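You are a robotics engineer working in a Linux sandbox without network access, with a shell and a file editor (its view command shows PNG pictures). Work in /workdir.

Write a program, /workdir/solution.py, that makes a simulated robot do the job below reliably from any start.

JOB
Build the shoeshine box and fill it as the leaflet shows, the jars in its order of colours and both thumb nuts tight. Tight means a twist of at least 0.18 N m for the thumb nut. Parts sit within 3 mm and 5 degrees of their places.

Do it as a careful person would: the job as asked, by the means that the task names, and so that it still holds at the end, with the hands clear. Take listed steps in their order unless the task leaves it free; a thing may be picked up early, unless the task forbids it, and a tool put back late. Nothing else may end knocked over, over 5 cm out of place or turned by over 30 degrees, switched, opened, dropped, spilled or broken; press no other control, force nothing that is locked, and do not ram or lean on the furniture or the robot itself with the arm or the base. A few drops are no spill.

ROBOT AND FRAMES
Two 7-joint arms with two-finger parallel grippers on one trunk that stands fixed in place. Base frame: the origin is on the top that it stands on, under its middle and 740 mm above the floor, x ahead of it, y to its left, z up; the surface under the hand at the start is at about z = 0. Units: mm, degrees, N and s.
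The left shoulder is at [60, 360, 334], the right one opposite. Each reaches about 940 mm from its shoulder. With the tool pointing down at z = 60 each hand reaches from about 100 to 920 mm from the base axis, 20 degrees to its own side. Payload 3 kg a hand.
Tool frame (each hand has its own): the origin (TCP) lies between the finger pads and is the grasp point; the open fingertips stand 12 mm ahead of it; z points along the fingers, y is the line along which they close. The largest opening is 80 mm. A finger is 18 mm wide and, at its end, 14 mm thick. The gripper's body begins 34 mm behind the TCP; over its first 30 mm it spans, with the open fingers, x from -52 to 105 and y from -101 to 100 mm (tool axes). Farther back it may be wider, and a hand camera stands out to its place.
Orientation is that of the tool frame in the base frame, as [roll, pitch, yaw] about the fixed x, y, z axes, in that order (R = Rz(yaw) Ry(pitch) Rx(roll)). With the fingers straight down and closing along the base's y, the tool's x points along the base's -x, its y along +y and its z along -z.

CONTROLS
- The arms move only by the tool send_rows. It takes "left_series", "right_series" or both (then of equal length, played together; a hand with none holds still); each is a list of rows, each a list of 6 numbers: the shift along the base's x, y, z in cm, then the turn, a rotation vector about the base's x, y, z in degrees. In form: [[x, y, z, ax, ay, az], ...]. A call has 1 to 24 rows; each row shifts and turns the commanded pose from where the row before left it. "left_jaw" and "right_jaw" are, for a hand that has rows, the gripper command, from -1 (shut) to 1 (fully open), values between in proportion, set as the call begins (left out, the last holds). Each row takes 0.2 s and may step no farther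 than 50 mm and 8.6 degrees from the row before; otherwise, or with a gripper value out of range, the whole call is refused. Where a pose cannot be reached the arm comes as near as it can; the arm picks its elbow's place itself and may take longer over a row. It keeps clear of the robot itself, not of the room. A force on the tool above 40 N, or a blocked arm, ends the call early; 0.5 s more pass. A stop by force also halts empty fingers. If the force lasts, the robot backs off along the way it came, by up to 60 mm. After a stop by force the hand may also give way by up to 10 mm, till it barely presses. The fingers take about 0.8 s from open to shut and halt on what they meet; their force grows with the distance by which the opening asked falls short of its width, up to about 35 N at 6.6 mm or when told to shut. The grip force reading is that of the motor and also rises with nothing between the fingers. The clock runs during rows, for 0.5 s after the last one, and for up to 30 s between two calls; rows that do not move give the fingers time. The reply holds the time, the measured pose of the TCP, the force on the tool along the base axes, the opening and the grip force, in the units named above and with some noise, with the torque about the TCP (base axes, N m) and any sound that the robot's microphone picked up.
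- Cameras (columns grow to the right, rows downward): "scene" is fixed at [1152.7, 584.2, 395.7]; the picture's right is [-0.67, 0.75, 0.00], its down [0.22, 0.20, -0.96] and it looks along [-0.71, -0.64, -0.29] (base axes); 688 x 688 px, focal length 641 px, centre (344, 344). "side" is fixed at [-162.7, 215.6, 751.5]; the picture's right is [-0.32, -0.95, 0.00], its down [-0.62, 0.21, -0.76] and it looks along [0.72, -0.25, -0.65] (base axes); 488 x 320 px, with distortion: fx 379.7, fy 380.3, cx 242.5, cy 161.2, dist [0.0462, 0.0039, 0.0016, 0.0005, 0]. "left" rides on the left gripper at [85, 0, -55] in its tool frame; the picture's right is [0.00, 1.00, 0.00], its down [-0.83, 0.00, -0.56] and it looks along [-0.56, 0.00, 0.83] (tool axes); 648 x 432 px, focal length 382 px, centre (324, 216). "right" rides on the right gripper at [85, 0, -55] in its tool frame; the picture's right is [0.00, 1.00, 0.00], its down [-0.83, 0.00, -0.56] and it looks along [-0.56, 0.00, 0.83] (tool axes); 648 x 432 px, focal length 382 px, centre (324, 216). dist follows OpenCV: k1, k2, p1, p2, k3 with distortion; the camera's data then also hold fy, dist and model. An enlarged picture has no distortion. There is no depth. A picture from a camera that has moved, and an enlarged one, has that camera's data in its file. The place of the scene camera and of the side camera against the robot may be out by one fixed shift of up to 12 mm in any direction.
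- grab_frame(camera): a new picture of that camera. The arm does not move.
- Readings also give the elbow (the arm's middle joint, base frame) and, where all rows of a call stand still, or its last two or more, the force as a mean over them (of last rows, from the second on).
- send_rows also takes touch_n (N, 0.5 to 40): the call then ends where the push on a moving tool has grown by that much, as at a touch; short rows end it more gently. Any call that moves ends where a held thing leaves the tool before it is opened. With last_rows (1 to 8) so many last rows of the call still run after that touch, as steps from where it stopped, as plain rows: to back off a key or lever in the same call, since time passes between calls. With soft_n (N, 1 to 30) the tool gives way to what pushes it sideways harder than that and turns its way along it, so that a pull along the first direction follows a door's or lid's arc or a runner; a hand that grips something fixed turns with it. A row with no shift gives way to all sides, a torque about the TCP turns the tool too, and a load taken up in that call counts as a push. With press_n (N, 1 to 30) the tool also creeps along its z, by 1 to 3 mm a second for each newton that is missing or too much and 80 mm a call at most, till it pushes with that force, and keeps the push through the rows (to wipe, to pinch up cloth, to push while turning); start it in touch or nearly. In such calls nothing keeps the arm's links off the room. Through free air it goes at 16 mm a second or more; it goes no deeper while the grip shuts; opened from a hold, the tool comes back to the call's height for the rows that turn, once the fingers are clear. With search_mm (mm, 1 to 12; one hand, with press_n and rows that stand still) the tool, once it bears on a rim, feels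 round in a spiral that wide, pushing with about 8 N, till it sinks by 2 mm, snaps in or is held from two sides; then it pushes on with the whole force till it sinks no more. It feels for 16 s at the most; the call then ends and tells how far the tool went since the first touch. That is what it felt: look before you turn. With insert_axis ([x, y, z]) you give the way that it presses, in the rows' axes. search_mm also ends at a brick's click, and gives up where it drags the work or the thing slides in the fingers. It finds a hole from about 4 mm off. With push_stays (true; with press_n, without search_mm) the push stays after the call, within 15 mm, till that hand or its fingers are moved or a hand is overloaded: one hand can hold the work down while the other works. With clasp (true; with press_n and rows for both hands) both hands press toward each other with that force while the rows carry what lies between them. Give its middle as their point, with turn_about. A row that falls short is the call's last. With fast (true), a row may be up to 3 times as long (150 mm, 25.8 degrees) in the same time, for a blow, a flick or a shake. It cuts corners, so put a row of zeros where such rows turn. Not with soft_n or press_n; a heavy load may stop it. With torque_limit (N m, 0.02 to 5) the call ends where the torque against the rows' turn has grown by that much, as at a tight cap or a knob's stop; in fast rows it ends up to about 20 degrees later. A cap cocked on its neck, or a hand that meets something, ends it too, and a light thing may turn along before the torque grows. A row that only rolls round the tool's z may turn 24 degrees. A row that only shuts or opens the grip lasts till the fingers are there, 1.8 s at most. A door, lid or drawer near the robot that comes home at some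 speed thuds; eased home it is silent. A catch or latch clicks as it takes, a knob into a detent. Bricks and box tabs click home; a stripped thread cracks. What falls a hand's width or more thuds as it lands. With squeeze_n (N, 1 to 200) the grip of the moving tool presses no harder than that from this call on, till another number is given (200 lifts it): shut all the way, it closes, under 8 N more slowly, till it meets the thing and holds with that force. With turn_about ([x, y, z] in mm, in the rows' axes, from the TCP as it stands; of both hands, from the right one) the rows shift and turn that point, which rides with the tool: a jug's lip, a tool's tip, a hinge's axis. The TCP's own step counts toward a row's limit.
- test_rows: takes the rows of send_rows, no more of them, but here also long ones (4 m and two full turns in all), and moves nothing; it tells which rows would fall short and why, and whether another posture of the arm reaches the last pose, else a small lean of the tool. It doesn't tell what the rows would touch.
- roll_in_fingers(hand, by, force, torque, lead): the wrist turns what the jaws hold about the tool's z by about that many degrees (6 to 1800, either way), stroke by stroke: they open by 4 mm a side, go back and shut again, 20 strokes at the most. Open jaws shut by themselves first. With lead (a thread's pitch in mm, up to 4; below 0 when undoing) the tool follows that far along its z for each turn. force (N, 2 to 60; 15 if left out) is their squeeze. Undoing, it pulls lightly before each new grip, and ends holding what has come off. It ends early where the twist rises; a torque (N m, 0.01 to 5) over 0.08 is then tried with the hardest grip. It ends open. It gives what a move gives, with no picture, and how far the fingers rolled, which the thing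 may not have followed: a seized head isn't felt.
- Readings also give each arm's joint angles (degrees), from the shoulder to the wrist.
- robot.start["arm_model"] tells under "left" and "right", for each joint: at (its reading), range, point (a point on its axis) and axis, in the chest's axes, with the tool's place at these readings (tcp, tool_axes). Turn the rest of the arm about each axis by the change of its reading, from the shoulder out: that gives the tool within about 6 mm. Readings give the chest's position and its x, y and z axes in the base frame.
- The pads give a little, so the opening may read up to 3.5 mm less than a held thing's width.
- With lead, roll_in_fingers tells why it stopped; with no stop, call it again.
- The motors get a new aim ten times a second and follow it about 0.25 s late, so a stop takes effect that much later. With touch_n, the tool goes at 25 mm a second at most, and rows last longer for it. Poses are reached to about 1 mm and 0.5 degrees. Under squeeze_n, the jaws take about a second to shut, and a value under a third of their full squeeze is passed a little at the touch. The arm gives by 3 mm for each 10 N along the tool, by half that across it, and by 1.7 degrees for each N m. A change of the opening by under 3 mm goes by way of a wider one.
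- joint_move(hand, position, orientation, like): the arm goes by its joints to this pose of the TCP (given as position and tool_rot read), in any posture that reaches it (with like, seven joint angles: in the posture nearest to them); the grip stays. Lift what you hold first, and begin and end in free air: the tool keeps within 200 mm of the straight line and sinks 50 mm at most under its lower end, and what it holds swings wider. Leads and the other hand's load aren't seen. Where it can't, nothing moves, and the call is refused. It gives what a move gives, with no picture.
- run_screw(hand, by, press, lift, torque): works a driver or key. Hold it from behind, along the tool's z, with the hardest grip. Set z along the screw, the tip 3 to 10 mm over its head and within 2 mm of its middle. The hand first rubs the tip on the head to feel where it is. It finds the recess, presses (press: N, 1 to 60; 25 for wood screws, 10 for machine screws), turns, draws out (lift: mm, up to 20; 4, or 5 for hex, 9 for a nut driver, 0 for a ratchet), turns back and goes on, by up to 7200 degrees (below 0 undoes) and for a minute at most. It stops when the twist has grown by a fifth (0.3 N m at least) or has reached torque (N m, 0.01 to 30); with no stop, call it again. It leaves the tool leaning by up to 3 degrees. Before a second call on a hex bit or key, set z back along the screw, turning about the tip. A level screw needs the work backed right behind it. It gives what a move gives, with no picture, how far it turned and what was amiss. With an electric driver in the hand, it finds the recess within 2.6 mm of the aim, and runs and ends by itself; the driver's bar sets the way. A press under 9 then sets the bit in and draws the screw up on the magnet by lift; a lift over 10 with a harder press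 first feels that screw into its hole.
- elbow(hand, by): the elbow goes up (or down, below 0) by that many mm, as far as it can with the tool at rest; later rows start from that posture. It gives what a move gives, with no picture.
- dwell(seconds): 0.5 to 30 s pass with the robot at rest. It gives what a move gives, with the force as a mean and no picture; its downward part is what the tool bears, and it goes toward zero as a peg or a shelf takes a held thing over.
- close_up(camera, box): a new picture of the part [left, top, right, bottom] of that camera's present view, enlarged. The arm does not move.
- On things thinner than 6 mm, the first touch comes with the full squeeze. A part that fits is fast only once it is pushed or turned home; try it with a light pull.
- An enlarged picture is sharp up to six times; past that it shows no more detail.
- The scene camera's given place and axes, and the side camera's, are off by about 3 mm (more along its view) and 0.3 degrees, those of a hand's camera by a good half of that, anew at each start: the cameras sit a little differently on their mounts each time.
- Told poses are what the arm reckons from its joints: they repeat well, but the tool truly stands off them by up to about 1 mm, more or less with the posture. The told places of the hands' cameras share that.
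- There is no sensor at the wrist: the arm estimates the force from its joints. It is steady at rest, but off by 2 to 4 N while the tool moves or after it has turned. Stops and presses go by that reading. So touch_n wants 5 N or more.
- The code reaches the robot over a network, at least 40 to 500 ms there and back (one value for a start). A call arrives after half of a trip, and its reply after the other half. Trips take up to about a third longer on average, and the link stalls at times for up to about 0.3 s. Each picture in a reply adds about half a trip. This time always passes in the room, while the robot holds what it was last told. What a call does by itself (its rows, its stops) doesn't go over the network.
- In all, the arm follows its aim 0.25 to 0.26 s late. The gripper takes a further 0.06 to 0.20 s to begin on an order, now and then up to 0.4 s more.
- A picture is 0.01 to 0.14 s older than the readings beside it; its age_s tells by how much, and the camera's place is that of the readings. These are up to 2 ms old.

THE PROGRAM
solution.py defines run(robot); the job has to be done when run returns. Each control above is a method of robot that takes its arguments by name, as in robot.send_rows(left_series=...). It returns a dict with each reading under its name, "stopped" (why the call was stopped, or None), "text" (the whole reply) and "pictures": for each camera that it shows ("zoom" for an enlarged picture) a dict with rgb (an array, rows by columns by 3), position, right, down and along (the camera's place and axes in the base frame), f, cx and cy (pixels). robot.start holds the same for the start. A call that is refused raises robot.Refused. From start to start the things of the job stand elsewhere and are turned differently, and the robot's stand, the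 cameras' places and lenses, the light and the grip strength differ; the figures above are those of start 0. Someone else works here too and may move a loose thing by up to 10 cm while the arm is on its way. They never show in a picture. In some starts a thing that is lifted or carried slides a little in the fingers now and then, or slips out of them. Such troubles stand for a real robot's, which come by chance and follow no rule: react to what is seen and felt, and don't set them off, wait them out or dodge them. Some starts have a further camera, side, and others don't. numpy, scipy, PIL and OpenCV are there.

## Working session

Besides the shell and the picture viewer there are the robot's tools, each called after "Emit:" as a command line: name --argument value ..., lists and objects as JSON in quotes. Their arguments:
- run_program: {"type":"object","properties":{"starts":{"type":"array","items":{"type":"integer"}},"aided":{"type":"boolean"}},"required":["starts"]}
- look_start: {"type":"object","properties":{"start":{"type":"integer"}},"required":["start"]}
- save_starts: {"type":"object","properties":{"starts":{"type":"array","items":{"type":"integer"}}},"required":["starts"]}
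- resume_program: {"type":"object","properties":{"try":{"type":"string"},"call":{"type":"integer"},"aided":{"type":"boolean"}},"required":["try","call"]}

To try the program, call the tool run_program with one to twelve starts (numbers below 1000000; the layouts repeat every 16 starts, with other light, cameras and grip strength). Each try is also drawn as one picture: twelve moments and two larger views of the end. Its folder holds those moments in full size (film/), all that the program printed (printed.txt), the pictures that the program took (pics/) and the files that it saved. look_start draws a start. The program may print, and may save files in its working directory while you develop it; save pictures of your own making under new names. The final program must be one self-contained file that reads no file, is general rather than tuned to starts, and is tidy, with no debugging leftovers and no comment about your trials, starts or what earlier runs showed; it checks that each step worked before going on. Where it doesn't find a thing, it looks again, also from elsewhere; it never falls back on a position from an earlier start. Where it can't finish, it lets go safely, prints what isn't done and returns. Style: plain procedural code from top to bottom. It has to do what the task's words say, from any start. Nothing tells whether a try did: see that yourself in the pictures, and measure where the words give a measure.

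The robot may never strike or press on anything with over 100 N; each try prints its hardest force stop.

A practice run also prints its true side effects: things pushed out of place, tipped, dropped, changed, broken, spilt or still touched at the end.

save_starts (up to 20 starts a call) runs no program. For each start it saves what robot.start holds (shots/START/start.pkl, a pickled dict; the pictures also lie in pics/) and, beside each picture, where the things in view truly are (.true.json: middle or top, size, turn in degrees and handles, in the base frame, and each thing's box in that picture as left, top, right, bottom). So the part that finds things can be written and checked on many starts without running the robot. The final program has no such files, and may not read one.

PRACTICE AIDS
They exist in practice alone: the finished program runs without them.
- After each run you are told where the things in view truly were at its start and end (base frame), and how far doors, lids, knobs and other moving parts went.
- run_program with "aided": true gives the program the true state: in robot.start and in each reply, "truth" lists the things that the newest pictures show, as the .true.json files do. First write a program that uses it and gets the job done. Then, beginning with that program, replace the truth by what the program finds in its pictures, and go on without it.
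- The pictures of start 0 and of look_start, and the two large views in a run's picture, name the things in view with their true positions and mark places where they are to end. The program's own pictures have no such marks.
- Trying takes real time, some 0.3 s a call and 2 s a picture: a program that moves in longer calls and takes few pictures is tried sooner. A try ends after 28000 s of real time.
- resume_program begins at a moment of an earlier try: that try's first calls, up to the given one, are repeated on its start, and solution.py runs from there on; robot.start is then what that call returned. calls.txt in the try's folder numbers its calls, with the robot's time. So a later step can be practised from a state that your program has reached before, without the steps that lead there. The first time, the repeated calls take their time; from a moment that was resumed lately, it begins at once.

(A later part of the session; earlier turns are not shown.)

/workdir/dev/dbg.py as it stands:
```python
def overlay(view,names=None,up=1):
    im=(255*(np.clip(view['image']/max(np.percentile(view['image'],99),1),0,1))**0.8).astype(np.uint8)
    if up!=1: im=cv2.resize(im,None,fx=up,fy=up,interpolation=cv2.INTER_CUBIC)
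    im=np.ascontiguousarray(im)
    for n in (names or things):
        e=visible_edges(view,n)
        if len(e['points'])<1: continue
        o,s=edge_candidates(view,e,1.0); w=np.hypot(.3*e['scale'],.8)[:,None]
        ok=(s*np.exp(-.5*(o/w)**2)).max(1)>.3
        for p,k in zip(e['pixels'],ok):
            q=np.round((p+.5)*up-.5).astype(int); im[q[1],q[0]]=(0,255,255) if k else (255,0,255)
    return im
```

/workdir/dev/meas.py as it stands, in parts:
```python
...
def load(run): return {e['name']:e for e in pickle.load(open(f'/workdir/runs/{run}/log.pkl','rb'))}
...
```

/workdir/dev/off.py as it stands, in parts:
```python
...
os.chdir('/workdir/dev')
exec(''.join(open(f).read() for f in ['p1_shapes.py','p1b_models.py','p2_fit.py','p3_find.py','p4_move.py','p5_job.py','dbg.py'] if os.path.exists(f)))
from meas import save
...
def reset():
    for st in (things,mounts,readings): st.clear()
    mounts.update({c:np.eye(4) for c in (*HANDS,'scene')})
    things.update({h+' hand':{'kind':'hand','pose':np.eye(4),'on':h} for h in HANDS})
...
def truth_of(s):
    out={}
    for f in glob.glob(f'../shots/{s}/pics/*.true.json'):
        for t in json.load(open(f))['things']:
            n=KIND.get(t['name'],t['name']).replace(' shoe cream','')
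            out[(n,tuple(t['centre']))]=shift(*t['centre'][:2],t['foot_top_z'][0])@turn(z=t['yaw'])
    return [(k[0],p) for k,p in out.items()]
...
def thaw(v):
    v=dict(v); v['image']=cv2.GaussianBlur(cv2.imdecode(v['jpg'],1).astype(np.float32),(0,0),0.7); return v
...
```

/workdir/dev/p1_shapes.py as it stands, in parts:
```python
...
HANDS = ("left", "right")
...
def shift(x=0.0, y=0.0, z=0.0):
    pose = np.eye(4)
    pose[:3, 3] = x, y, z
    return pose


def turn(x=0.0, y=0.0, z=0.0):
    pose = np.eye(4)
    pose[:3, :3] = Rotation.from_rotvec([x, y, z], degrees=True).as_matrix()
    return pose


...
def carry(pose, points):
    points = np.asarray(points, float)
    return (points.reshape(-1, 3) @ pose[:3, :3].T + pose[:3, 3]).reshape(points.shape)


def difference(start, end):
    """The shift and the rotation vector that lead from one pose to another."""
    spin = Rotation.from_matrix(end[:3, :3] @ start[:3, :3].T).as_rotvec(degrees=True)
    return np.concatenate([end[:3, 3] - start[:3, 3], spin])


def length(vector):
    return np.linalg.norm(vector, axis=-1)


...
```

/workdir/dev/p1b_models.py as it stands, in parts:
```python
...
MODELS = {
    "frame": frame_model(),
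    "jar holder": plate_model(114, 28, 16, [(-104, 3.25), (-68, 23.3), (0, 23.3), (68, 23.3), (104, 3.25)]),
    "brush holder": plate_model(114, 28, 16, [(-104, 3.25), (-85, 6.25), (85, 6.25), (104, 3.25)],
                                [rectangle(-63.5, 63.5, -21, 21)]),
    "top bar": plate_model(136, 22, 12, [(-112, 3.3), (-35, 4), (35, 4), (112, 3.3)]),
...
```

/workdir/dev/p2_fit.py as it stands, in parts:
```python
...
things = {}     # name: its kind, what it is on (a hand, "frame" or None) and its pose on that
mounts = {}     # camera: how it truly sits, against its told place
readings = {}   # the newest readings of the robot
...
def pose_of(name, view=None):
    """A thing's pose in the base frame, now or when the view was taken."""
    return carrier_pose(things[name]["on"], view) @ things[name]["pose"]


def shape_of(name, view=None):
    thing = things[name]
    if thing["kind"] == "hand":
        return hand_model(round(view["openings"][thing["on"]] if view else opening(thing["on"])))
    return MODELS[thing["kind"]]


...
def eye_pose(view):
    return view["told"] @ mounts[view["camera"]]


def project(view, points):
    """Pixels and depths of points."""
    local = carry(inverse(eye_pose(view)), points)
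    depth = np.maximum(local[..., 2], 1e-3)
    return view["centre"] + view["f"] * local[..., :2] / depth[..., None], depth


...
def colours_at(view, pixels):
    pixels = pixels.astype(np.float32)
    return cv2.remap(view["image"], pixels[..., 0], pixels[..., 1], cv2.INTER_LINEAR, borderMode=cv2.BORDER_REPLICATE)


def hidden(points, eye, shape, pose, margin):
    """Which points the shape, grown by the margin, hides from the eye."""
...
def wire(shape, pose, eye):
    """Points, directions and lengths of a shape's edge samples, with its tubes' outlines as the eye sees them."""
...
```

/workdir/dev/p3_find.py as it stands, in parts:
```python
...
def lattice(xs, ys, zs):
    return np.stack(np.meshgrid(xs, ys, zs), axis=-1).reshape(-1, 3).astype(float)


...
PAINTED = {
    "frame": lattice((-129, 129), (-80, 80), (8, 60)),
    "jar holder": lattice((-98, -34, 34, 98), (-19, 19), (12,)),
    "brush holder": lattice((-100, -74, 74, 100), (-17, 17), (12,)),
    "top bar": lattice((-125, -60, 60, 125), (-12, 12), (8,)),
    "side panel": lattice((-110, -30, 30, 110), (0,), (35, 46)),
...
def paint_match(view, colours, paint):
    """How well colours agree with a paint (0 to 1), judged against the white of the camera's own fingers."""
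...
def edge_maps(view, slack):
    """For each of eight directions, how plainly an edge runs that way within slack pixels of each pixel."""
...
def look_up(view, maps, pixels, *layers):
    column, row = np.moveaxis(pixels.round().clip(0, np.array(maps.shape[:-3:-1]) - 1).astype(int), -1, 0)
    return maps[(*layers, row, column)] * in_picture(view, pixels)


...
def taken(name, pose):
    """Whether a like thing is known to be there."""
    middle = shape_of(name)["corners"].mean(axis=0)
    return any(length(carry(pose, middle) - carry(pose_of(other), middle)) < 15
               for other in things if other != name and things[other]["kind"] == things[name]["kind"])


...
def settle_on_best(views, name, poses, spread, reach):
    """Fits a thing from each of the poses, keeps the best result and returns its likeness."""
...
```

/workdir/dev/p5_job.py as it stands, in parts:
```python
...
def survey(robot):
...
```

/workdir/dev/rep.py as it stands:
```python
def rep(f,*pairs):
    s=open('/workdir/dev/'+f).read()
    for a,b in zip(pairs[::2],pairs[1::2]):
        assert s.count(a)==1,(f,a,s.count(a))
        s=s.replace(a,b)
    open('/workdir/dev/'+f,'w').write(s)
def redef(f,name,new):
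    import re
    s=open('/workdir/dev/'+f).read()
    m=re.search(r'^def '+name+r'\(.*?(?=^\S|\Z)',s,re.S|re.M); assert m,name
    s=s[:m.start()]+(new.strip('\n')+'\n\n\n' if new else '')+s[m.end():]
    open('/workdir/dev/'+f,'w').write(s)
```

Emit:
run_program --starts '[0,1,3,7,11,12,14,15]'

```text
start 0: the program ran to its end; ended at 21 s after 18 calls; force stops 0; side effects: none; picture: runs/010_start0/film.png
truly, at the start (base frame, mm): shine box frame middle [500.0, -93.0, 81.0], turned 90.0 degrees; side panel middle [500.0, -403.0, 34.0], turned 90.0 degrees; end panel middle [412.0, -403.0, 70.0], turned 90.0 degrees; dauber middle [369.0, 276.0, 61.0], turned -91.0 degrees; side panel middle [456.0, -403.0, 34.0], turned 90.0 degrees; end panel middle [368.0, -403.0, 70.0], turned 90.0 degrees; dauber middle [370.0, 331.0, 61.0], turned -91.0 degrees; jar holder middle [621.0, 217.0, 17.0], turned 89.0 degrees; brush holder middle [535.0, 219.0, 17.0], turned 89.0 degrees; black shoe cream jar middle [452.0, 220.0, 33.0], turned -91.0 degrees; red shoe cream jar middle [453.0, 305.0, 33.0], turned -91.0 degrees; blue shoe cream jar middle [450.0, 135.0, 33.0], turned -91.0 degrees; buffing brush middle [368.0, 161.0, 29.0], turned 89.0 degrees; top bar middle [560.0, -403.0, 23.0], turned 90.0 degrees; footrest middle [637.0, -448.0, 28.0], turned 90.0 degrees; thumb nut middle [637.0, -341.0, 16.0], turned -90.0 degrees
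truly, at the end (base frame, mm): shine box frame middle [500.0, -93.0, 81.0], turned 90.0 degrees; side panel middle [500.0, -403.0, 34.0], turned 90.0 degrees; end panel middle [412.0, -403.0, 70.0], turned 90.0 degrees; dauber middle [369.0, 276.0, 61.0], turned -91.0 degrees; side panel middle [456.0, -403.0, 34.0], turned 90.0 degrees; end panel middle [368.0, -403.0, 70.0], turned 90.0 degrees; dauber middle [370.0, 331.0, 61.0], turned -91.0 degrees; jar holder middle [621.0, 217.0, 17.0], turned 89.0 degrees; brush holder middle [535.0, 219.0, 17.0], turned 89.0 degrees; black shoe cream jar middle [452.0, 220.0, 33.0], turned -91.0 degrees; red shoe cream jar middle [453.0, 305.0, 33.0], turned -91.0 degrees; blue shoe cream jar middle [450.0, 135.0, 33.0], turned -91.0 degrees; buffing brush middle [368.0, 161.0, 29.0], turned 89.0 degrees; top bar middle [560.0, -403.0, 23.0], turned 90.0 degrees; footrest middle [637.0, -448.0, 28.0], turned 90.0 degrees; thumb nut middle [637.0, -341.0, 16.0], turned -90.0 degrees
...........................................................................................................................................................................................................................................................................................................................................................................................................................................................................................................................................................................................................................................................................................................................................................................................................................................................................................................................................................................................................................................................................................................................................................................................................................................................................................................................................................................................................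.......................................................................................................................................................................................................................................................................................................................................................................................................................................................................................................................................................................................................................................................................................................................................................................................................................................................................................................................................................................................................................................................................................................................................................................................

start 1: the program ran to its end; ended at 20 s after 18 calls; force stops 0; side effects: none; picture: runs/010_start1/film.png
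truly, at the start (base frame, mm): shine box frame middle [480.0, -88.0, 81.0], turned 89.0 degrees; side panel middle [500.0, -403.0, 34.0], turned 90.0 degrees; end panel middle [412.0, -403.0, 70.0], turned 90.0 degrees; dauber middle [361.0, 272.0, 61.0], turned -88.0 degrees; side panel middle [456.0, -403.0, 34.0], turned 90.0 degrees; end panel middle [368.0, -403.0, 70.0], turned 90.0 degrees; dauber middle [359.0, 327.0, 61.0], turned -88.0 degrees; jar holder middle [615.0, 226.0, 17.0], turned 92.0 degrees; brush holder middle [529.0, 223.0, 17.0], turned 92.0 degrees; black shoe cream jar middle [446.0, 220.0, 33.0], turned -88.0 degrees; red shoe cream jar middle [443.0, 305.0, 33.0], turned -88.0 degrees; blue shoe cream jar middle [449.0, 135.0, 33.0], turned -88.0 degrees; buffing brush middle [365.0, 158.0, 29.0], turned 92.0 degrees; top bar middle [560.0, -403.0, 23.0], turned 90.0 degrees; footrest middle [637.0, -448.0, 28.0], turned 90.0 degrees; thumb nut middle [637.0, -341.0, 16.0], turned -90.0 degrees
truly, at the end (base frame, mm): shine box frame middle [480.0, -88.0, 81.0], turned 89.0 degrees; side panel middle [500.0, -403.0, 34.0], turned 90.0 degrees; end panel middle [412.0, -403.0, 70.0], turned 90.0 degrees; dauber middle [361.0, 272.0, 61.0], turned -88.0 degrees; side panel middle [456.0, -403.0, 34.0], turned 90.0 degrees; end panel middle [368.0, -403.0, 70.0], turned 90.0 degrees; dauber middle [359.0, 327.0, 61.0], turned -88.0 degrees; jar holder middle [615.0, 226.0, 17.0], turned 92.0 degrees; brush holder middle [529.0, 223.0, 17.0], turned 92.0 degrees; black shoe cream jar middle [446.0, 220.0, 33.0], turned -88.0 degrees; red shoe cream jar middle [443.0, 305.0, 33.0], turned -88.0 degrees; blue shoe cream jar middle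 [449.0, 135.0, 33.0], turned -88.0 degrees; buffing brush middle [365.0, 158.0, 29.0], turned 92.0 degrees; top bar middle [560.0, -403.0, 23.0], turned 90.0 degrees; footrest middle [637.0, -448.0, 28.0], turned 90.0 degrees; thumb nut middle [637.0, -341.0, 16.0], turned -90.0 degrees
...............................................................................................................................................................................................................................................................................................................................................................................................................................................................................................................................................................................................................................................................................................................................................................................................................................................................................................................................................................................................................................................................................................................................................................................................................................................................................................................................................................................................................................................................................................................................................................................................................................................................................................................................................................................................................................................................................................................................................................................................................................................................................................................................................................................................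...................................................................................................................................................................................................................................................................................................................................................................................................

start 3: the program ran to its end; ended at 26 s after 18 calls; force stops 0; side effects: none; picture: runs/010_start3/film.png
truly, at the start (base frame, mm): shine box frame middle [474.0, -86.0, 81.0], turned 85.0 degrees; side panel middle [500.0, -403.0, 34.0], turned 90.0 degrees; end panel middle [412.0, -403.0, 70.0], turned 90.0 degrees; dauber middle [385.0, 272.0, 61.0], turned -90.0 degrees; side panel middle [456.0, -403.0, 34.0], turned 90.0 degrees; end panel middle [368.0, -403.0, 70.0], turned 90.0 degrees; dauber middle [385.0, 327.0, 61.0], turned -90.0 degrees; jar holder middle [637.0, 217.0, 17.0], turned 90.0 degrees; brush holder middle [551.0, 217.0, 17.0], turned 90.0 degrees; black shoe cream jar middle [468.0, 217.0, 33.0], turned -90.0 degrees; red shoe cream jar middle [468.0, 302.0, 33.0], turned -90.0 degrees; blue shoe cream jar middle [468.0, 132.0, 33.0], turned -90.0 degrees; buffing brush middle [385.0, 157.0, 29.0], turned 90.0 degrees; top bar middle [560.0, -403.0, 23.0], turned 90.0 degrees; footrest middle [637.0, -448.0, 28.0], turned 90.0 degrees; thumb nut middle [637.0, -341.0, 16.0], turned -90.0 degrees
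truly, at the end (base frame, mm): shine box frame middle [474.0, -86.0, 81.0], turned 85.0 degrees; side panel middle [500.0, -403.0, 34.0], turned 90.0 degrees; end panel middle [412.0, -403.0, 70.0], turned 90.0 degrees; dauber middle [385.0, 272.0, 61.0], turned -90.0 degrees; side panel middle [456.0, -403.0, 34.0], turned 90.0 degrees; end panel middle [368.0, -403.0, 70.0], turned 90.0 degrees; dauber middle [385.0, 327.0, 61.0], turned -90.0 degrees; jar holder middle [637.0, 217.0, 17.0], turned 90.0 degrees; brush holder middle [551.0, 217.0, 17.0], turned 90.0 degrees; black shoe cream jar middle [468.0, 217.0, 33.0], turned -90.0 degrees; red shoe cream jar middle [468.0, 302.0, 33.0], turned -90.0 degrees; blue shoe cream jar middle [468.0, 132.0, 33.0], turned -90.0 degrees; buffing brush middle [385.0, 157.0, 29.0], turned 90.0 degrees; top bar middle [560.0, -403.0, 23.0], turned 90.0 degrees; footrest middle [637.0, -448.0, 28.0], turned 90.0 degrees; thumb nut middle [637.0, -341.0, 16.0], turned -90.0 degrees
...........................................................................................................................................................................................................................................................................................................................................................................................................................................................................................................................................................................................................................................................................................................................................................................................................................................................................................................................................................................................................................................................................................................................................................................................................................................................................................................................................................................................................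.......................................................................................................................................................................................................................................................................................................................................................................................................................................................................................................................................................................................................................................................................................................................................................................................................................................................................................................................................................................................................................................................................................................................................................................................

start 7: the program ran to its end; ended at 24 s after 18 calls; force stops 0; side effects: none; picture: runs/010_start7/film.png
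truly, at the start (base frame, mm): shine box frame middle [500.0, -93.0, 81.0], turned 90.0 degrees; side panel middle [500.0, -403.0, 34.0], turned 90.0 degrees; end panel middle [412.0, -403.0, 70.0], turned 90.0 degrees; dauber middle [375.0, 267.0, 61.0], turned -87.0 degrees; side panel middle [456.0, -403.0, 34.0], turned 90.0 degrees; end panel middle [368.0, -403.0, 70.0], turned 90.0 degrees; dauber middle [372.0, 322.0, 61.0], turned -87.0 degrees; jar holder middle [630.0, 225.0, 17.0], turned 93.0 degrees; brush holder middle [544.0, 221.0, 17.0], turned 93.0 degrees; black shoe cream jar middle [461.0, 217.0, 33.0], turned -87.0 degrees; red shoe cream jar middle [456.0, 302.0, 33.0], turned -87.0 degrees; blue shoe cream jar middle [465.0, 132.0, 33.0], turned -87.0 degrees; buffing brush middle [381.0, 153.0, 29.0], turned 93.0 degrees; top bar middle [560.0, -403.0, 23.0], turned 90.0 degrees; footrest middle [637.0, -448.0, 28.0], turned 90.0 degrees; thumb nut middle [637.0, -341.0, 16.0], turned -90.0 degrees
truly, at the end (base frame, mm): shine box frame middle [500.0, -93.0, 81.0], turned 90.0 degrees; side panel middle [500.0, -403.0, 34.0], turned 90.0 degrees; end panel middle [412.0, -403.0, 70.0], turned 90.0 degrees; dauber middle [375.0, 267.0, 61.0], turned -87.0 degrees; side panel middle [456.0, -403.0, 34.0], turned 90.0 degrees; end panel middle [368.0, -403.0, 70.0], turned 90.0 degrees; dauber middle [372.0, 322.0, 61.0], turned -87.0 degrees; jar holder middle [630.0, 225.0, 17.0], turned 93.0 degrees; brush holder middle [544.0, 221.0, 17.0], turned 93.0 degrees; black shoe cream jar middle [461.0, 217.0, 33.0], turned -87.0 degrees; red shoe cream jar middle [456.0, 302.0, 33.0], turned -87.0 degrees; blue shoe cream jar middle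 [465.0, 132.0, 33.0], turned -87.0 degrees; buffing brush middle [381.0, 153.0, 29.0], turned 93.0 degrees; top bar middle [560.0, -403.0, 23.0], turned 90.0 degrees; footrest middle [637.0, -448.0, 28.0], turned 90.0 degrees; thumb nut middle [637.0, -341.0, 16.0], turned -90.0 degrees
...............................................................................................................................................................................................................................................................................................................................................................................................................................................................................................................................................................................................................................................................................................................................................................................................................................................................................................................................................................................................................................................................................................................................................................................................................................................................................................................................................................................................................................................................................................................................................................................................................................................................................................................................................................................................................................................................................................................................................................................................................................................................................................................................................................................................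...................................................................................................................................................................................................................................................................................................................................................................................................

start 11: the program ran to its end; ended at 22 s after 18 calls; force stops 0; side effects: none; picture: runs/010_start11/film.png
truly, at the start (base frame, mm): shine box frame middle [482.0, -84.0, 81.0], turned 89.0 degrees; side panel middle [500.0, -403.0, 34.0], turned 90.0 degrees; end panel middle [412.0, -403.0, 70.0], turned 90.0 degrees; dauber middle [377.0, 272.0, 61.0], turned -90.0 degrees; side panel middle [456.0, -403.0, 34.0], turned 90.0 degrees; end panel middle [368.0, -403.0, 70.0], turned 90.0 degrees; dauber middle [378.0, 327.0, 61.0], turned -90.0 degrees; jar holder middle [629.0, 215.0, 17.0], turned 90.0 degrees; brush holder middle [543.0, 216.0, 17.0], turned 90.0 degrees; black shoe cream jar middle [460.0, 216.0, 33.0], turned -90.0 degrees; red shoe cream jar middle [461.0, 301.0, 33.0], turned -90.0 degrees; blue shoe cream jar middle [459.0, 131.0, 33.0], turned -90.0 degrees; buffing brush middle [377.0, 157.0, 29.0], turned 90.0 degrees; top bar middle [560.0, -403.0, 23.0], turned 90.0 degrees; footrest middle [637.0, -448.0, 28.0], turned 90.0 degrees; thumb nut middle [637.0, -341.0, 16.0], turned -90.0 degrees
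truly, at the end (base frame, mm): shine box frame middle [482.0, -84.0, 81.0], turned 89.0 degrees; side panel middle [500.0, -403.0, 34.0], turned 90.0 degrees; end panel middle [412.0, -403.0, 70.0], turned 90.0 degrees; dauber middle [377.0, 272.0, 61.0], turned -90.0 degrees; side panel middle [456.0, -403.0, 34.0], turned 90.0 degrees; end panel middle [368.0, -403.0, 70.0], turned 90.0 degrees; dauber middle [378.0, 327.0, 61.0], turned -90.0 degrees; jar holder middle [629.0, 215.0, 17.0], turned 90.0 degrees; brush holder middle [543.0, 216.0, 17.0], turned 90.0 degrees; black shoe cream jar middle [460.0, 216.0, 33.0], turned -90.0 degrees; red shoe cream jar middle [461.0, 301.0, 33.0], turned -90.0 degrees; blue shoe cream jar middle [459.0, 131.0, 33.0], turned -90.0 degrees; buffing brush middle [377.0, 157.0, 29.0], turned 90.0 degrees; top bar middle [560.0, -403.0, 23.0], turned 90.0 degrees; footrest middle [637.0, -448.0, 28.0], turned 90.0 degrees; thumb nut middle [637.0, -341.0, 16.0], turned -90.0 degrees
...........................................................................................................................................................................................................................................................................................................................................................................................................................................................................................................................................................................................................................................................................................................................................................................................................................................................................................................................................................................................................................................................................................................................................................................................................................................................................................................................................................................................................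.......................................................................................................................................................................................................................................................................................................................................................................................................................................................................................................................................................................................................................................................................................................................................................................................................................................................................................................................................................................................................................................................................................................................................................................................

start 12: the program ran to its end; ended at 21 s after 18 calls; force stops 0; side effects: none; picture: runs/010_start12/film.png
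truly, at the start (base frame, mm): shine box frame middle [500.0, -93.0, 81.0], turned 90.0 degrees; side panel middle [500.0, -403.0, 34.0], turned 90.0 degrees; end panel middle [412.0, -403.0, 70.0], turned 90.0 degrees; dauber middle [384.0, 263.0, 61.0], turned -86.0 degrees; side panel middle [456.0, -403.0, 34.0], turned 90.0 degrees; end panel middle [368.0, -403.0, 70.0], turned 90.0 degrees; dauber middle [379.0, 318.0, 61.0], turned -86.0 degrees; jar holder middle [639.0, 226.0, 17.0], turned 94.0 degrees; brush holder middle [553.0, 220.0, 17.0], turned 94.0 degrees; black shoe cream jar middle [470.0, 214.0, 33.0], turned -86.0 degrees; red shoe cream jar middle [464.0, 299.0, 33.0], turned -86.0 degrees; blue shoe cream jar middle [477.0, 129.0, 33.0], turned -86.0 degrees; buffing brush middle [392.0, 148.0, 29.0], turned 94.0 degrees; top bar middle [560.0, -403.0, 23.0], turned 90.0 degrees; footrest middle [637.0, -448.0, 28.0], turned 90.0 degrees; thumb nut middle [637.0, -341.0, 16.0], turned -90.0 degrees
truly, at the end (base frame, mm): shine box frame middle [500.0, -93.0, 81.0], turned 90.0 degrees; side panel middle [500.0, -403.0, 34.0], turned 90.0 degrees; end panel middle [412.0, -403.0, 70.0], turned 90.0 degrees; dauber middle [384.0, 263.0, 61.0], turned -86.0 degrees; side panel middle [456.0, -403.0, 34.0], turned 90.0 degrees; end panel middle [368.0, -403.0, 70.0], turned 90.0 degrees; dauber middle [379.0, 318.0, 61.0], turned -86.0 degrees; jar holder middle [639.0, 226.0, 17.0], turned 94.0 degrees; brush holder middle [553.0, 220.0, 17.0], turned 94.0 degrees; black shoe cream jar middle [470.0, 214.0, 33.0], turned -86.0 degrees; red shoe cream jar middle [464.0, 299.0, 33.0], turned -86.0 degrees; blue shoe cream jar middle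 [477.0, 129.0, 33.0], turned -86.0 degrees; buffing brush middle [392.0, 148.0, 29.0], turned 94.0 degrees; top bar middle [560.0, -403.0, 23.0], turned 90.0 degrees; footrest middle [637.0, -448.0, 28.0], turned 90.0 degrees; thumb nut middle [637.0, -341.0, 16.0], turned -90.0 degrees
...............................................................................................................................................................................................................................................................................................................................................................................................................................................................................................................................................................................................................................................................................................................................................................................................................................................................................................................................................................................................................................................................................................................................................................................................................................................................................................................................................................................................................................................................................................................................................................................................................................................................................................................................................................................................................................................................................................................................................................................................................................................................................................................................................................................................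...................................................................................................................................................................................................................................................................................................................................................................................................

start 14: the program ran to its end; ended at 22 s after 18 calls; force stops 0; side effects: none; picture: runs/010_start14/film.png
truly, at the start (base frame, mm): shine box frame middle [485.0, -92.0, 81.0], turned 91.0 degrees; side panel middle [500.0, -403.0, 34.0], turned 90.0 degrees; end panel middle [412.0, -403.0, 70.0], turned 90.0 degrees; dauber middle [388.0, 267.0, 61.0], turned -88.0 degrees; side panel middle [456.0, -403.0, 34.0], turned 90.0 degrees; end panel middle [368.0, -403.0, 70.0], turned 90.0 degrees; dauber middle [385.0, 322.0, 61.0], turned -88.0 degrees; jar holder middle [642.0, 223.0, 17.0], turned 92.0 degrees; brush holder middle [556.0, 219.0, 17.0], turned 92.0 degrees; black shoe cream jar middle [473.0, 215.0, 33.0], turned -88.0 degrees; red shoe cream jar middle [469.0, 300.0, 33.0], turned -88.0 degrees; blue shoe cream jar middle [477.0, 130.0, 33.0], turned -88.0 degrees; buffing brush middle [393.0, 152.0, 29.0], turned 93.0 degrees; top bar middle [560.0, -403.0, 23.0], turned 90.0 degrees; footrest middle [637.0, -448.0, 28.0], turned 90.0 degrees; thumb nut middle [637.0, -341.0, 16.0], turned -90.0 degrees
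truly, at the end (base frame, mm): shine box frame middle [485.0, -92.0, 81.0], turned 91.0 degrees; side panel middle [500.0, -403.0, 34.0], turned 90.0 degrees; end panel middle [412.0, -403.0, 70.0], turned 90.0 degrees; dauber middle [388.0, 267.0, 61.0], turned -88.0 degrees; side panel middle [456.0, -403.0, 34.0], turned 90.0 degrees; end panel middle [368.0, -403.0, 70.0], turned 90.0 degrees; dauber middle [385.0, 322.0, 61.0], turned -88.0 degrees; jar holder middle [642.0, 223.0, 17.0], turned 92.0 degrees; brush holder middle [556.0, 219.0, 17.0], turned 92.0 degrees; black shoe cream jar middle [473.0, 215.0, 33.0], turned -88.0 degrees; red shoe cream jar middle [469.0, 300.0, 33.0], turned -88.0 degrees; blue shoe cream jar middle [477.0, 130.0, 33.0], turned -88.0 degrees; buffing brush middle [393.0, 152.0, 29.0], turned 93.0 degrees; top bar middle [560.0, -403.0, 23.0], turned 90.0 degrees; footrest middle [637.0, -448.0, 28.0], turned 90.0 degrees; thumb nut middle [637.0, -341.0, 16.0], turned -90.0 degrees
...........................................................................................................................................................................................................................................................................................................................................................................................................................................................................................................................................................................................................................................................................................................................................................................................................................................................................................................................................................................................................................................................................................................................................................................................................................................................................................................................................................................................................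.......................................................................................................................................................................................................................................................................................................................................................................................................................................................................................................................................................................................................................................................................................................................................................................................................................................................................................................................................................................................................................................................................................................................................................................................

start 15: the program ran to its end; ended at 20 s after 18 calls; force stops 0; side effects: none; picture: runs/010_start15/film.png
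truly, at the start (base frame, mm): shine box frame middle [488.0, -86.0, 81.0], turned 89.0 degrees; side panel middle [500.0, -403.0, 34.0], turned 90.0 degrees; end panel middle [412.0, -403.0, 70.0], turned 90.0 degrees; dauber middle [385.0, 272.0, 61.0], turned -90.0 degrees; side panel middle [456.0, -403.0, 34.0], turned 90.0 degrees; end panel middle [368.0, -403.0, 70.0], turned 90.0 degrees; dauber middle [385.0, 327.0, 61.0], turned -90.0 degrees; jar holder middle [637.0, 217.0, 17.0], turned 90.0 degrees; brush holder middle [551.0, 217.0, 17.0], turned 90.0 degrees; black shoe cream jar middle [468.0, 217.0, 33.0], turned -90.0 degrees; red shoe cream jar middle [468.0, 302.0, 33.0], turned -90.0 degrees; blue shoe cream jar middle [468.0, 132.0, 33.0], turned -90.0 degrees; buffing brush middle [385.0, 157.0, 29.0], turned 90.0 degrees; top bar middle [560.0, -403.0, 23.0], turned 90.0 degrees; footrest middle [637.0, -448.0, 28.0], turned 90.0 degrees; thumb nut middle [637.0, -341.0, 16.0], turned -90.0 degrees
truly, at the end (base frame, mm): shine box frame middle [488.0, -86.0, 81.0], turned 89.0 degrees; side panel middle [500.0, -403.0, 34.0], turned 90.0 degrees; end panel middle [412.0, -403.0, 70.0], turned 90.0 degrees; dauber middle [385.0, 272.0, 61.0], turned -90.0 degrees; side panel middle [456.0, -403.0, 34.0], turned 90.0 degrees; end panel middle [368.0, -403.0, 70.0], turned 90.0 degrees; dauber middle [385.0, 327.0, 61.0], turned -90.0 degrees; jar holder middle [637.0, 217.0, 17.0], turned 90.0 degrees; brush holder middle [551.0, 217.0, 17.0], turned 90.0 degrees; black shoe cream jar middle [468.0, 217.0, 33.0], turned -90.0 degrees; red shoe cream jar middle [468.0, 302.0, 33.0], turned -90.0 degrees; blue shoe cream jar middle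 [468.0, 132.0, 33.0], turned -90.0 degrees; buffing brush middle [385.0, 157.0, 29.0], turned 90.0 degrees; top bar middle [560.0, -403.0, 23.0], turned 90.0 degrees; footrest middle [637.0, -448.0, 28.0], turned 90.0 degrees; thumb nut middle [637.0, -341.0, 16.0], turned -90.0 degrees
...............................................................................................................................................................................................................................................................................................................................................................................................................................................................................................................................................................................................................................................................................................................................................................................................................................................................................................................................................................................................................................................................................................................................................................................................................................................................................................................................................................................................................................................................................................................................................................................................................................................................................................................................................................................................................................................................................................................................................................................................................................................................................................................................................................................................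...................................................................................................................................................................................................................................................................................................................................................................................................
```

```bash
cd /workdir/dev; export OMP_NUM_THREADS=1 OPENBLAS_NUM_THREADS=1; grep -h '^\[' ../runs/010*/printed.txt | tr '\n' ' '
python3 - <<'E'
from rep import *
redef('p3_find.py','scan','''
def agreement(view, maps, name, pose, offsets, samples):
    """For each offset from the pose, how well the view's paint and edges go with the thing standing there."""
    shape, eye = shape_of(name), eye_pose(view)[:3, 3]
    spots = project(view, carry(pose, PAINTED[things[name]["kind"]]) + offsets[:, None])[0]
    paint = 0.3 + look_up(view, maps[0], spots).mean(axis=1)
    if not samples:
        return paint
    points, tangents, spans = wire(shape, pose, eye)
    run = np.cumsum(spans * length(np.cross(tangents, points - eye)))
    index = np.searchsorted(run, np.linspace(0, run[-1], samples, endpoint=False))
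    index = index[~hidden(points[index], eye, shape, pose, -0.12)]
    pixels, ahead = (project(view, points[index] + step * tangents[index] + offsets[:, None])[0] for step in (0, 1))
    ways = np.round(np.angle((ahead - pixels) @ [1, 1j]) * 8 / np.pi).astype(int) % 8
    return paint * (0.1 + look_up(view, maps[1], pixels, ways).sum(axis=1) / (len(index) + 1))


def scan(views, name, poses, offsets, slack, count):
    """The best few of all these poses with all these offsets."""
    maps = [(paint_match(view, view["image"], things[name]["paint"]), edge_maps(view, slack)) for view in views]
    finds = []
    for pose in poses:
        places = offsets
        for used, samples, kept in ((1, 0, 2500), (1, 40, 200), (len(views), 200, 40)):
            score = np.prod([agreement(views[k], maps[k], name, pose, places, samples) for k in range(used)], axis=0)
            best = np.argsort(-score)[:kept]
            score, places = score[best], places[best]
        finds += [(value, shift(*place) @ pose) for value, place in zip(score, places)]
    tried, chosen = [], []
    for _, pose in sorted(finds, key=lambda find: -find[0])[:400]:
        corners = carry(pose, shape_of(name)["corners"])
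        if len(chosen) < count and all(length(corners - other).mean() > 7 for other in tried):
            tried.append(corners)
            chosen += [] if taken(name, pose) else [pose]
    return chosen
''')
E
cat >> off.py <<'E'
def survey_of(s):
    reset(); S=pickle.load(open(f'../runs/010_start{s}/survey.pkl','rb')); mounts.update(S['mounts'])
    for h in HANDS: readings[h+'_gripper_width']=80
    return {k:[thaw(v) for v in vs] for k,vs in S['views'].items()}
E
cat > t_find.py <<'E'
exec(open('off.py').read())
PARTS=[('frame','frame','wood',0,180,'F'),('leaflet','leaflet','paper',2,360,'F'),('jar holder','jar holder','wood',9,180,'L'),('brush holder','brush holder','wood',9,180,'L')]+[(c+' jar','jar',c,9,0,'L') for c in('black','red','blue')]+[('brush','brush','pale wood',9,180,'L'),('dauber 1','dauber','bristle',9,0,'L'),('dauber 2','dauber','bristle',9,0,'L'),('top bar','top bar','wood',17,180,'R'),('footrest','footrest','iron',12,360,'R'),('nut 1','nut','brass',9,30,'R'),('nut 2','nut','brass',9,30,'R'),('side panel 1','side panel','dark wood',9,180,'R'),('side panel 2','side panel','dark wood',9,180,'R'),('end panel 1','end panel','dark wood',9,180,'R'),('end panel 2','end panel','dark wood',9,180,'R'),('side panel 3','side panel','dark wood',9,180,'R'),('end panel 3','end panel','dark wood',9,180,'R'),('dauber 3','dauber','bristle',9,0,'L'),('brush 3','brush','pale wood',9,180,'L'),('jar holder 3','jar holder','wood',9,180,'L'),('brush holder 3','brush holder','wood',9,180,'L')]
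ims=[];res={};C=dict(L=(510,230),R=(510,-410),F=(420,-20))
for s in map(int,sys.argv[1:]):
    V=survey_of(s); T=truth_of(s)
    for name,kind,paint,z,sym,vk in PARTS:
        t0=time.time()
        things[name]=dict(kind=kind,paint=paint,on=None,pose=np.eye(4))
        r=min(length(MODELS[kind]['corners'][:,:2]).max(),120)
        poses=[shift(*C[vk],z)@turn(z=a) for a in np.arange(0,sym+1e-3,np.degrees(5/r))]
        c=scan(V[vk],name,poses,lattice(np.arange(-220,220,4),np.arange(-220,220,4),(0,)),2,6); t1=time.time()
        sc=settle_on_best(V[vk],name,c,(4,4,3,.2,.2,3),6)
        p=things[name]['pose']; tr=[q for n,q in T if n==name.rstrip(' 123')] or [p]
        q=min(tr,key=lambda q:length(q[:3,3]-p[:3,3])); d=difference(q,p); d[5]=(d[5]+sym/2)%sym-sym/2 if sym else 0
        res.setdefault(name,[]).append([sc,*d[[0,1,2,5]],t1-t0,time.time()-t1])
        if 'panel' in name: print(round(p[0,3]),end=' ',file=sys.stderr)
        if name.endswith('3'): del things[name]
    print(file=sys.stderr)
for n,r in res.items(): r=np.array(r); print(n.ljust(14),r[:,0],np.abs(r[:,1:]).max(0).round(1) if '3' not in n else '')
E
(python3 t_find.py 0 1 3 7 > /tmp/a.txt 2>/tmp/a2 & python3 t_find.py 11 12 14 15 > /tmp/b.txt 2>/tmp/b2; wait); paste /tmp/a.txt <(cut -c15- /tmp/b.txt); cat /tmp/a2 /tmp/b2
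```

```text
[True, True] [True, True] [True, True] [True, True] [True, True] [True, True] [True, True] [True, True] frame          [0.66 0.72 0.6  0.67] [2.5 0.4 0.7 0.3 2.8 0.5]	 [0.61 0.73 0.67 0.62] [2.4 0.7 0.6 0.4 2.7 0.5]
leaflet        [0.91 0.88 0.89 0.85] [0.  0.  0.  0.  4.6 0.2]	 [0.92 0.87 0.87 0.87] [0.  0.  0.  0.  4.9 0.2]
jar holder     [0.84 0.66 0.78 0.81] [2.1 0.8 2.4 0.2 2.2 0.2]	 [0.76 0.8  0.78 0.7 ] [1.2 1.  1.2 0.6 2.3 0.2]
brush holder   [0.74 0.74 0.71 0.75] [2.2 0.7 2.3 0.2 2.3 0.2]	 [0.7  0.72 0.74 0.75] [1.4 0.7 1.2 0.5 2.4 0.2]
black jar      [0.69 0.7  0.58 0.66] [2.4 0.6 2.2 0.  0.6 0.2]	 [0.68 0.66 0.71 0.69] [1.3 1.  2.  0.  0.6 0.2]
red jar        [0.41 0.79 0.75 0.78] [2.2 0.5 1.1 0.  0.6 0.2]	 [0.6  0.77 0.79 0.58] [1.4 0.9 0.7 0.  0.5 0.2]
blue jar       [0.51 0.74 0.7  0.74] [2.3 0.9 1.5 0.  0.6 0.2]	 [0.65 0.73 0.74 0.68] [2.2 0.7 1.5 0.  0.6 0.2]
brush          [0.55 0.63 0.53 0.54] [2.  0.8 4.4 0.6 1.4 0.2]	 [0.45 0.49 0.5  0.52] [1.2 1.6 7.2 0.6 1.5 0.2]
dauber 1       [0.57 0.59 0.52 0.63] [3.2 0.9 1.7 0.  0.5 0.2]	 [0.59 0.52 0.65 0.6 ] [1.6 1.  1.2 0.  0.5 0.2]
dauber 2       [0.54 0.46 0.37 0.56] [2.9 0.5 1.3 0.  0.5 0.2]	 [0.5  0.4  0.51 0.51] [2.8 0.8 1.8 0.  0.5 0.2]
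top bar        [0.7  0.66 0.67 0.65] [2.6 0.8 0.5 0.1 2.2 0.2]	 [0.73 0.69 0.7  0.68] [1.4 0.4 1.4 0.1 2.4 0.2]
footrest       [0.71 0.8  0.82 0.83] [2.  0.8 1.5 0.1 2.9 0.3]	 [0.83 0.78 0.83 0.8 ] [1.1 0.4 1.4 0.2 3.3 0.3]
nut 1          [0.68 0.68 0.75 0.77] [ 2.2 51.5  2.1  8.7  0.6  0.2]	 [0.76 0.74 0.75 0.67] [1.2 0.4 1.8 9.8 0.5 0.2]
nut 2          [0.67 0.64 0.75 0.72] [ 2.6 52.7  1.6  9.8  0.6  0.2]	 [0.71 0.73 0.7  0.69] [ 1.3 52.5  1.5 10.1  0.6  0.2]
side panel 1   [0.42 0.52 0.53 0.51] [2.1 0.9 2.1 0.1 2.1 0.2]	 [0.48 0.47 0.49 0.49] [ 1.3  0.5 15.6  0.2  2.2  0.2]
side panel 2   [0.39 0.47 0.49 0.43] [ 2.3  9.1 15.4  0.2  2.1  0.2]	 [0.45 0.39 0.43 0.48] [1.8 0.5 4.3 0.1 2.2 0.2]
end panel 1    [0.57 0.51 0.42 0.47] [2.3 0.8 1.2 0.1 1.4 0.2]	 [0.6  0.57 0.53 0.46] [1.3 0.6 1.4 0.2 1.4 0.2]
end panel 2    [0.48 0.25 0.22 0.23] [106.3  46.3  13.1   7.3   1.5   0.2]	 [0.44 0.21 0.19 0.17] [104.5  21.1  11.7   7.3   1.4   0.2]
side panel 3   [0.44 0.29 0.5  0.28] 	 [0.41 0.26 0.3  0.3 ] 
end panel 3    [0.16 0.25 0.22 0.24] 	 [0.2  0.21 0.18 0.22] 
dauber 3       [0.   0.26 0.23 0.13] 	 [0.29 0.23 0.28 0.  ] 
brush 3        [0.23 0.38 0.23 0.25] 	 [0.22 0.36 0.31 0.37] 
jar holder 3   [0.53 0.55 0.64 0.54] 	 [0.48 0.65 0.46 0.62] 
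brush holder 3 [0.4  0.28 0.49 0.54] 	 [0.53 0.48 0.43 0.58] 
499 455 411 367 455 554 
454 498 410 514 454 364 
456 501 412 518 499 517 
457 501 412 512 456 517 
456 498 411 366 455 409 
455 499 411 413 455 412 
457 501 413 516 457 511 
455 499 411 516 455 511 
```

```bash
cd /workdir/dev; export OMP_NUM_THREADS=1 OPENBLAS_NUM_THREADS=1; echo "save([overlay(v) for k in 'RF' for v in V[k]],2)" >> t_find.py; python3 t_find.py 12 >/dev/null
```

```text
455 499 411 413 455 412 
```

View /workdir/pics/a.png

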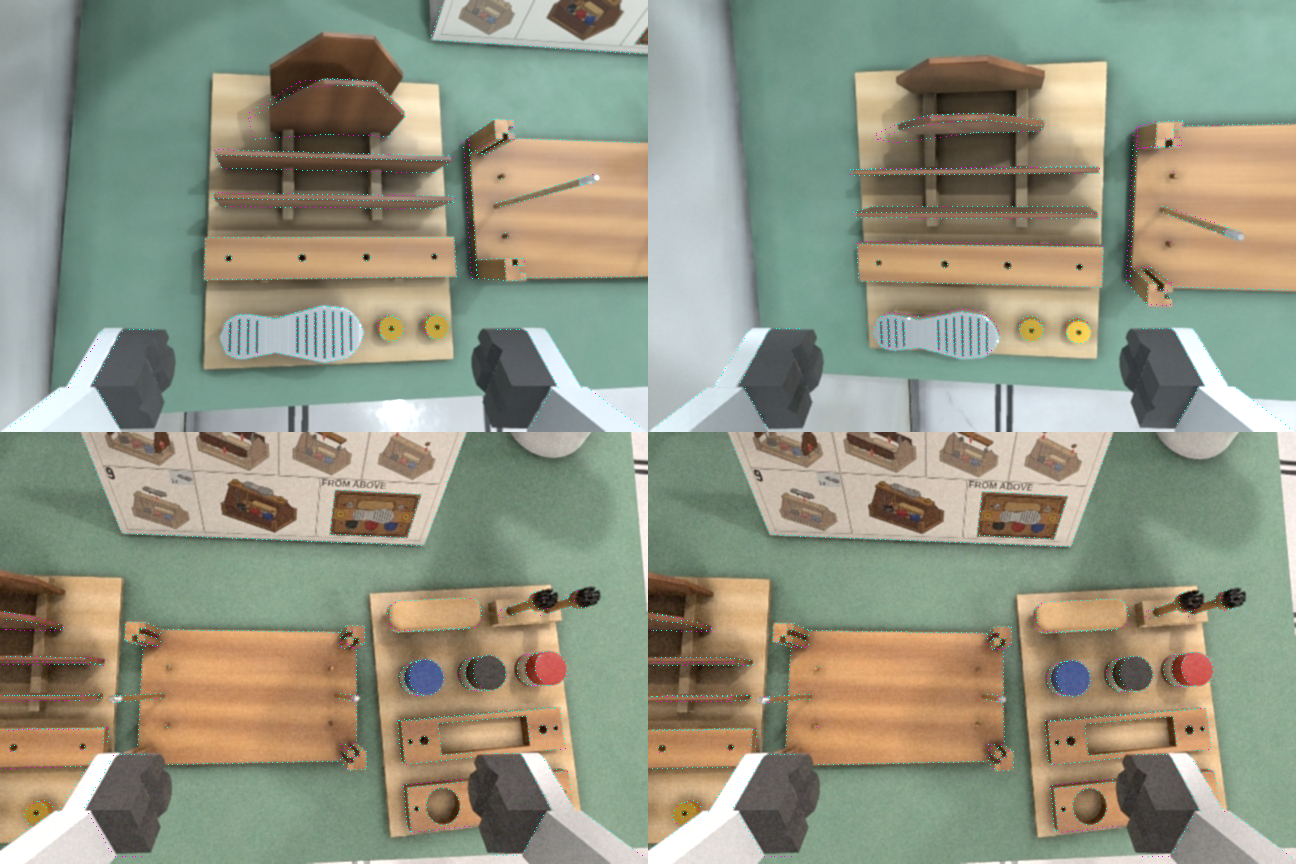

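```bash
cd /workdir/dev; export OMP_NUM_THREADS=1 OPENBLAS_NUM_THREADS=1; grep '#' ../runs/010_start12/printed.txt | tail -2| cut -c1-400
cat > t2.py <<'E'
exec(open('off.py').read())
for s in (0,1,3,7,12,14):
    V=survey_of(s)['R']
    for k,x in (('end panel',367),('end panel',411),('side panel',455),('side panel',499)):
        things['e']=dict(kind=k,paint='dark wood',on=None,pose=shift(x,-403,9)@turn(z=90))
        o=[]
        for v in V:
            hand='right';side=52
            fingers = project(v, carry(v["tools"][hand], lattice((8.7,), (-side, side), (-2, 2, 6))))[0]
            c=colours_at(v,project(v,carry(pose_of('e'),PAINTED[k]))[0][None])[0]
            b=(c+1)/np.median(colours_at(v, fingers[None])[0] + 1, axis=0); sh=100*b[:,::2]/b.sum(1,keepdims=True)
            o+=[np.append(np.median(sh,0),np.median(np.log((c.mean(1)+1)/np.median(v['image'].mean(2))))).round(1)]
        print(*o,end=' | ')
    print()
E
python3 t2.py
```

```text
    #14 19s send l15 {'left_jaw': 1.0} [518.7 -41.9 433.1] [ 172.4  -40.1 -175.1] F [4.4 1.3 1.2] w 80.1 
    #16 20s send l7 {'left_jaw': 1.0} [518.  -40.8 435.2] [ 172.4  -40.2 -175.2] F [4.7 0.6 0.5] w 80.1 
[51.2 18.3 -1. ] [45.9 22.5 -0.6] | [48.6 20.5 -0.8] [45.3 23.7 -0.4] | [43.5 25.  -0.4] [45.4 23.6 -0.2] | [43.  25.6 -0.1] [47.  21.9 -0.3] | 
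[53.  16.6 -0.8] [48.7 19.9 -0.7] | [51.3 18.  -0.7] [46.4 22.3 -0.4] | [47.5 21.3 -0.5] [45.8 23.2 -0.3] | [46.4 22.1 -0.3] [45.9 22.7 -0.2] | 
[54.  16.3 -0.9] [47.2 21.8 -0.5] | [50.6 19.  -0.7] [46.6 22.5 -0.4] | [46.6 22.6 -0.4] [46.1 23.  -0.3] | [45.4 23.5 -0.2] [47.  21.8 -0.4] | 
[52.3 17.4 -0.7] [48.  21.1 -0.4] | [50.  19.5 -0.6] [48.  21.6 -0.4] | [44.9 23.9 -0.3] [47.5 21.6 -0.3] | [44.8 23.8 -0.1] [48.2 20.5 -0.5] | 
[51.6 17.8 -0.8] [47.  21.5 -0.5] | [49.8 19.3 -0.8] [46.2 22.9 -0.4] | [45.9 22.9 -0.4] [45.6 23.5 -0.2] | [45.4 23.2 -0.3] [46.9 22.  -0.4] | 
[51.2 17.9 -0.8] [46.9 21.8 -0.4] | [50.1 19.  -0.7] [46.1 22.7 -0.4] | [45.6 23.2 -0.3] [45.8 22.9 -0.5] | [44.6 24.1 -0.2] [47.3 21.3 -0.5] | 
```

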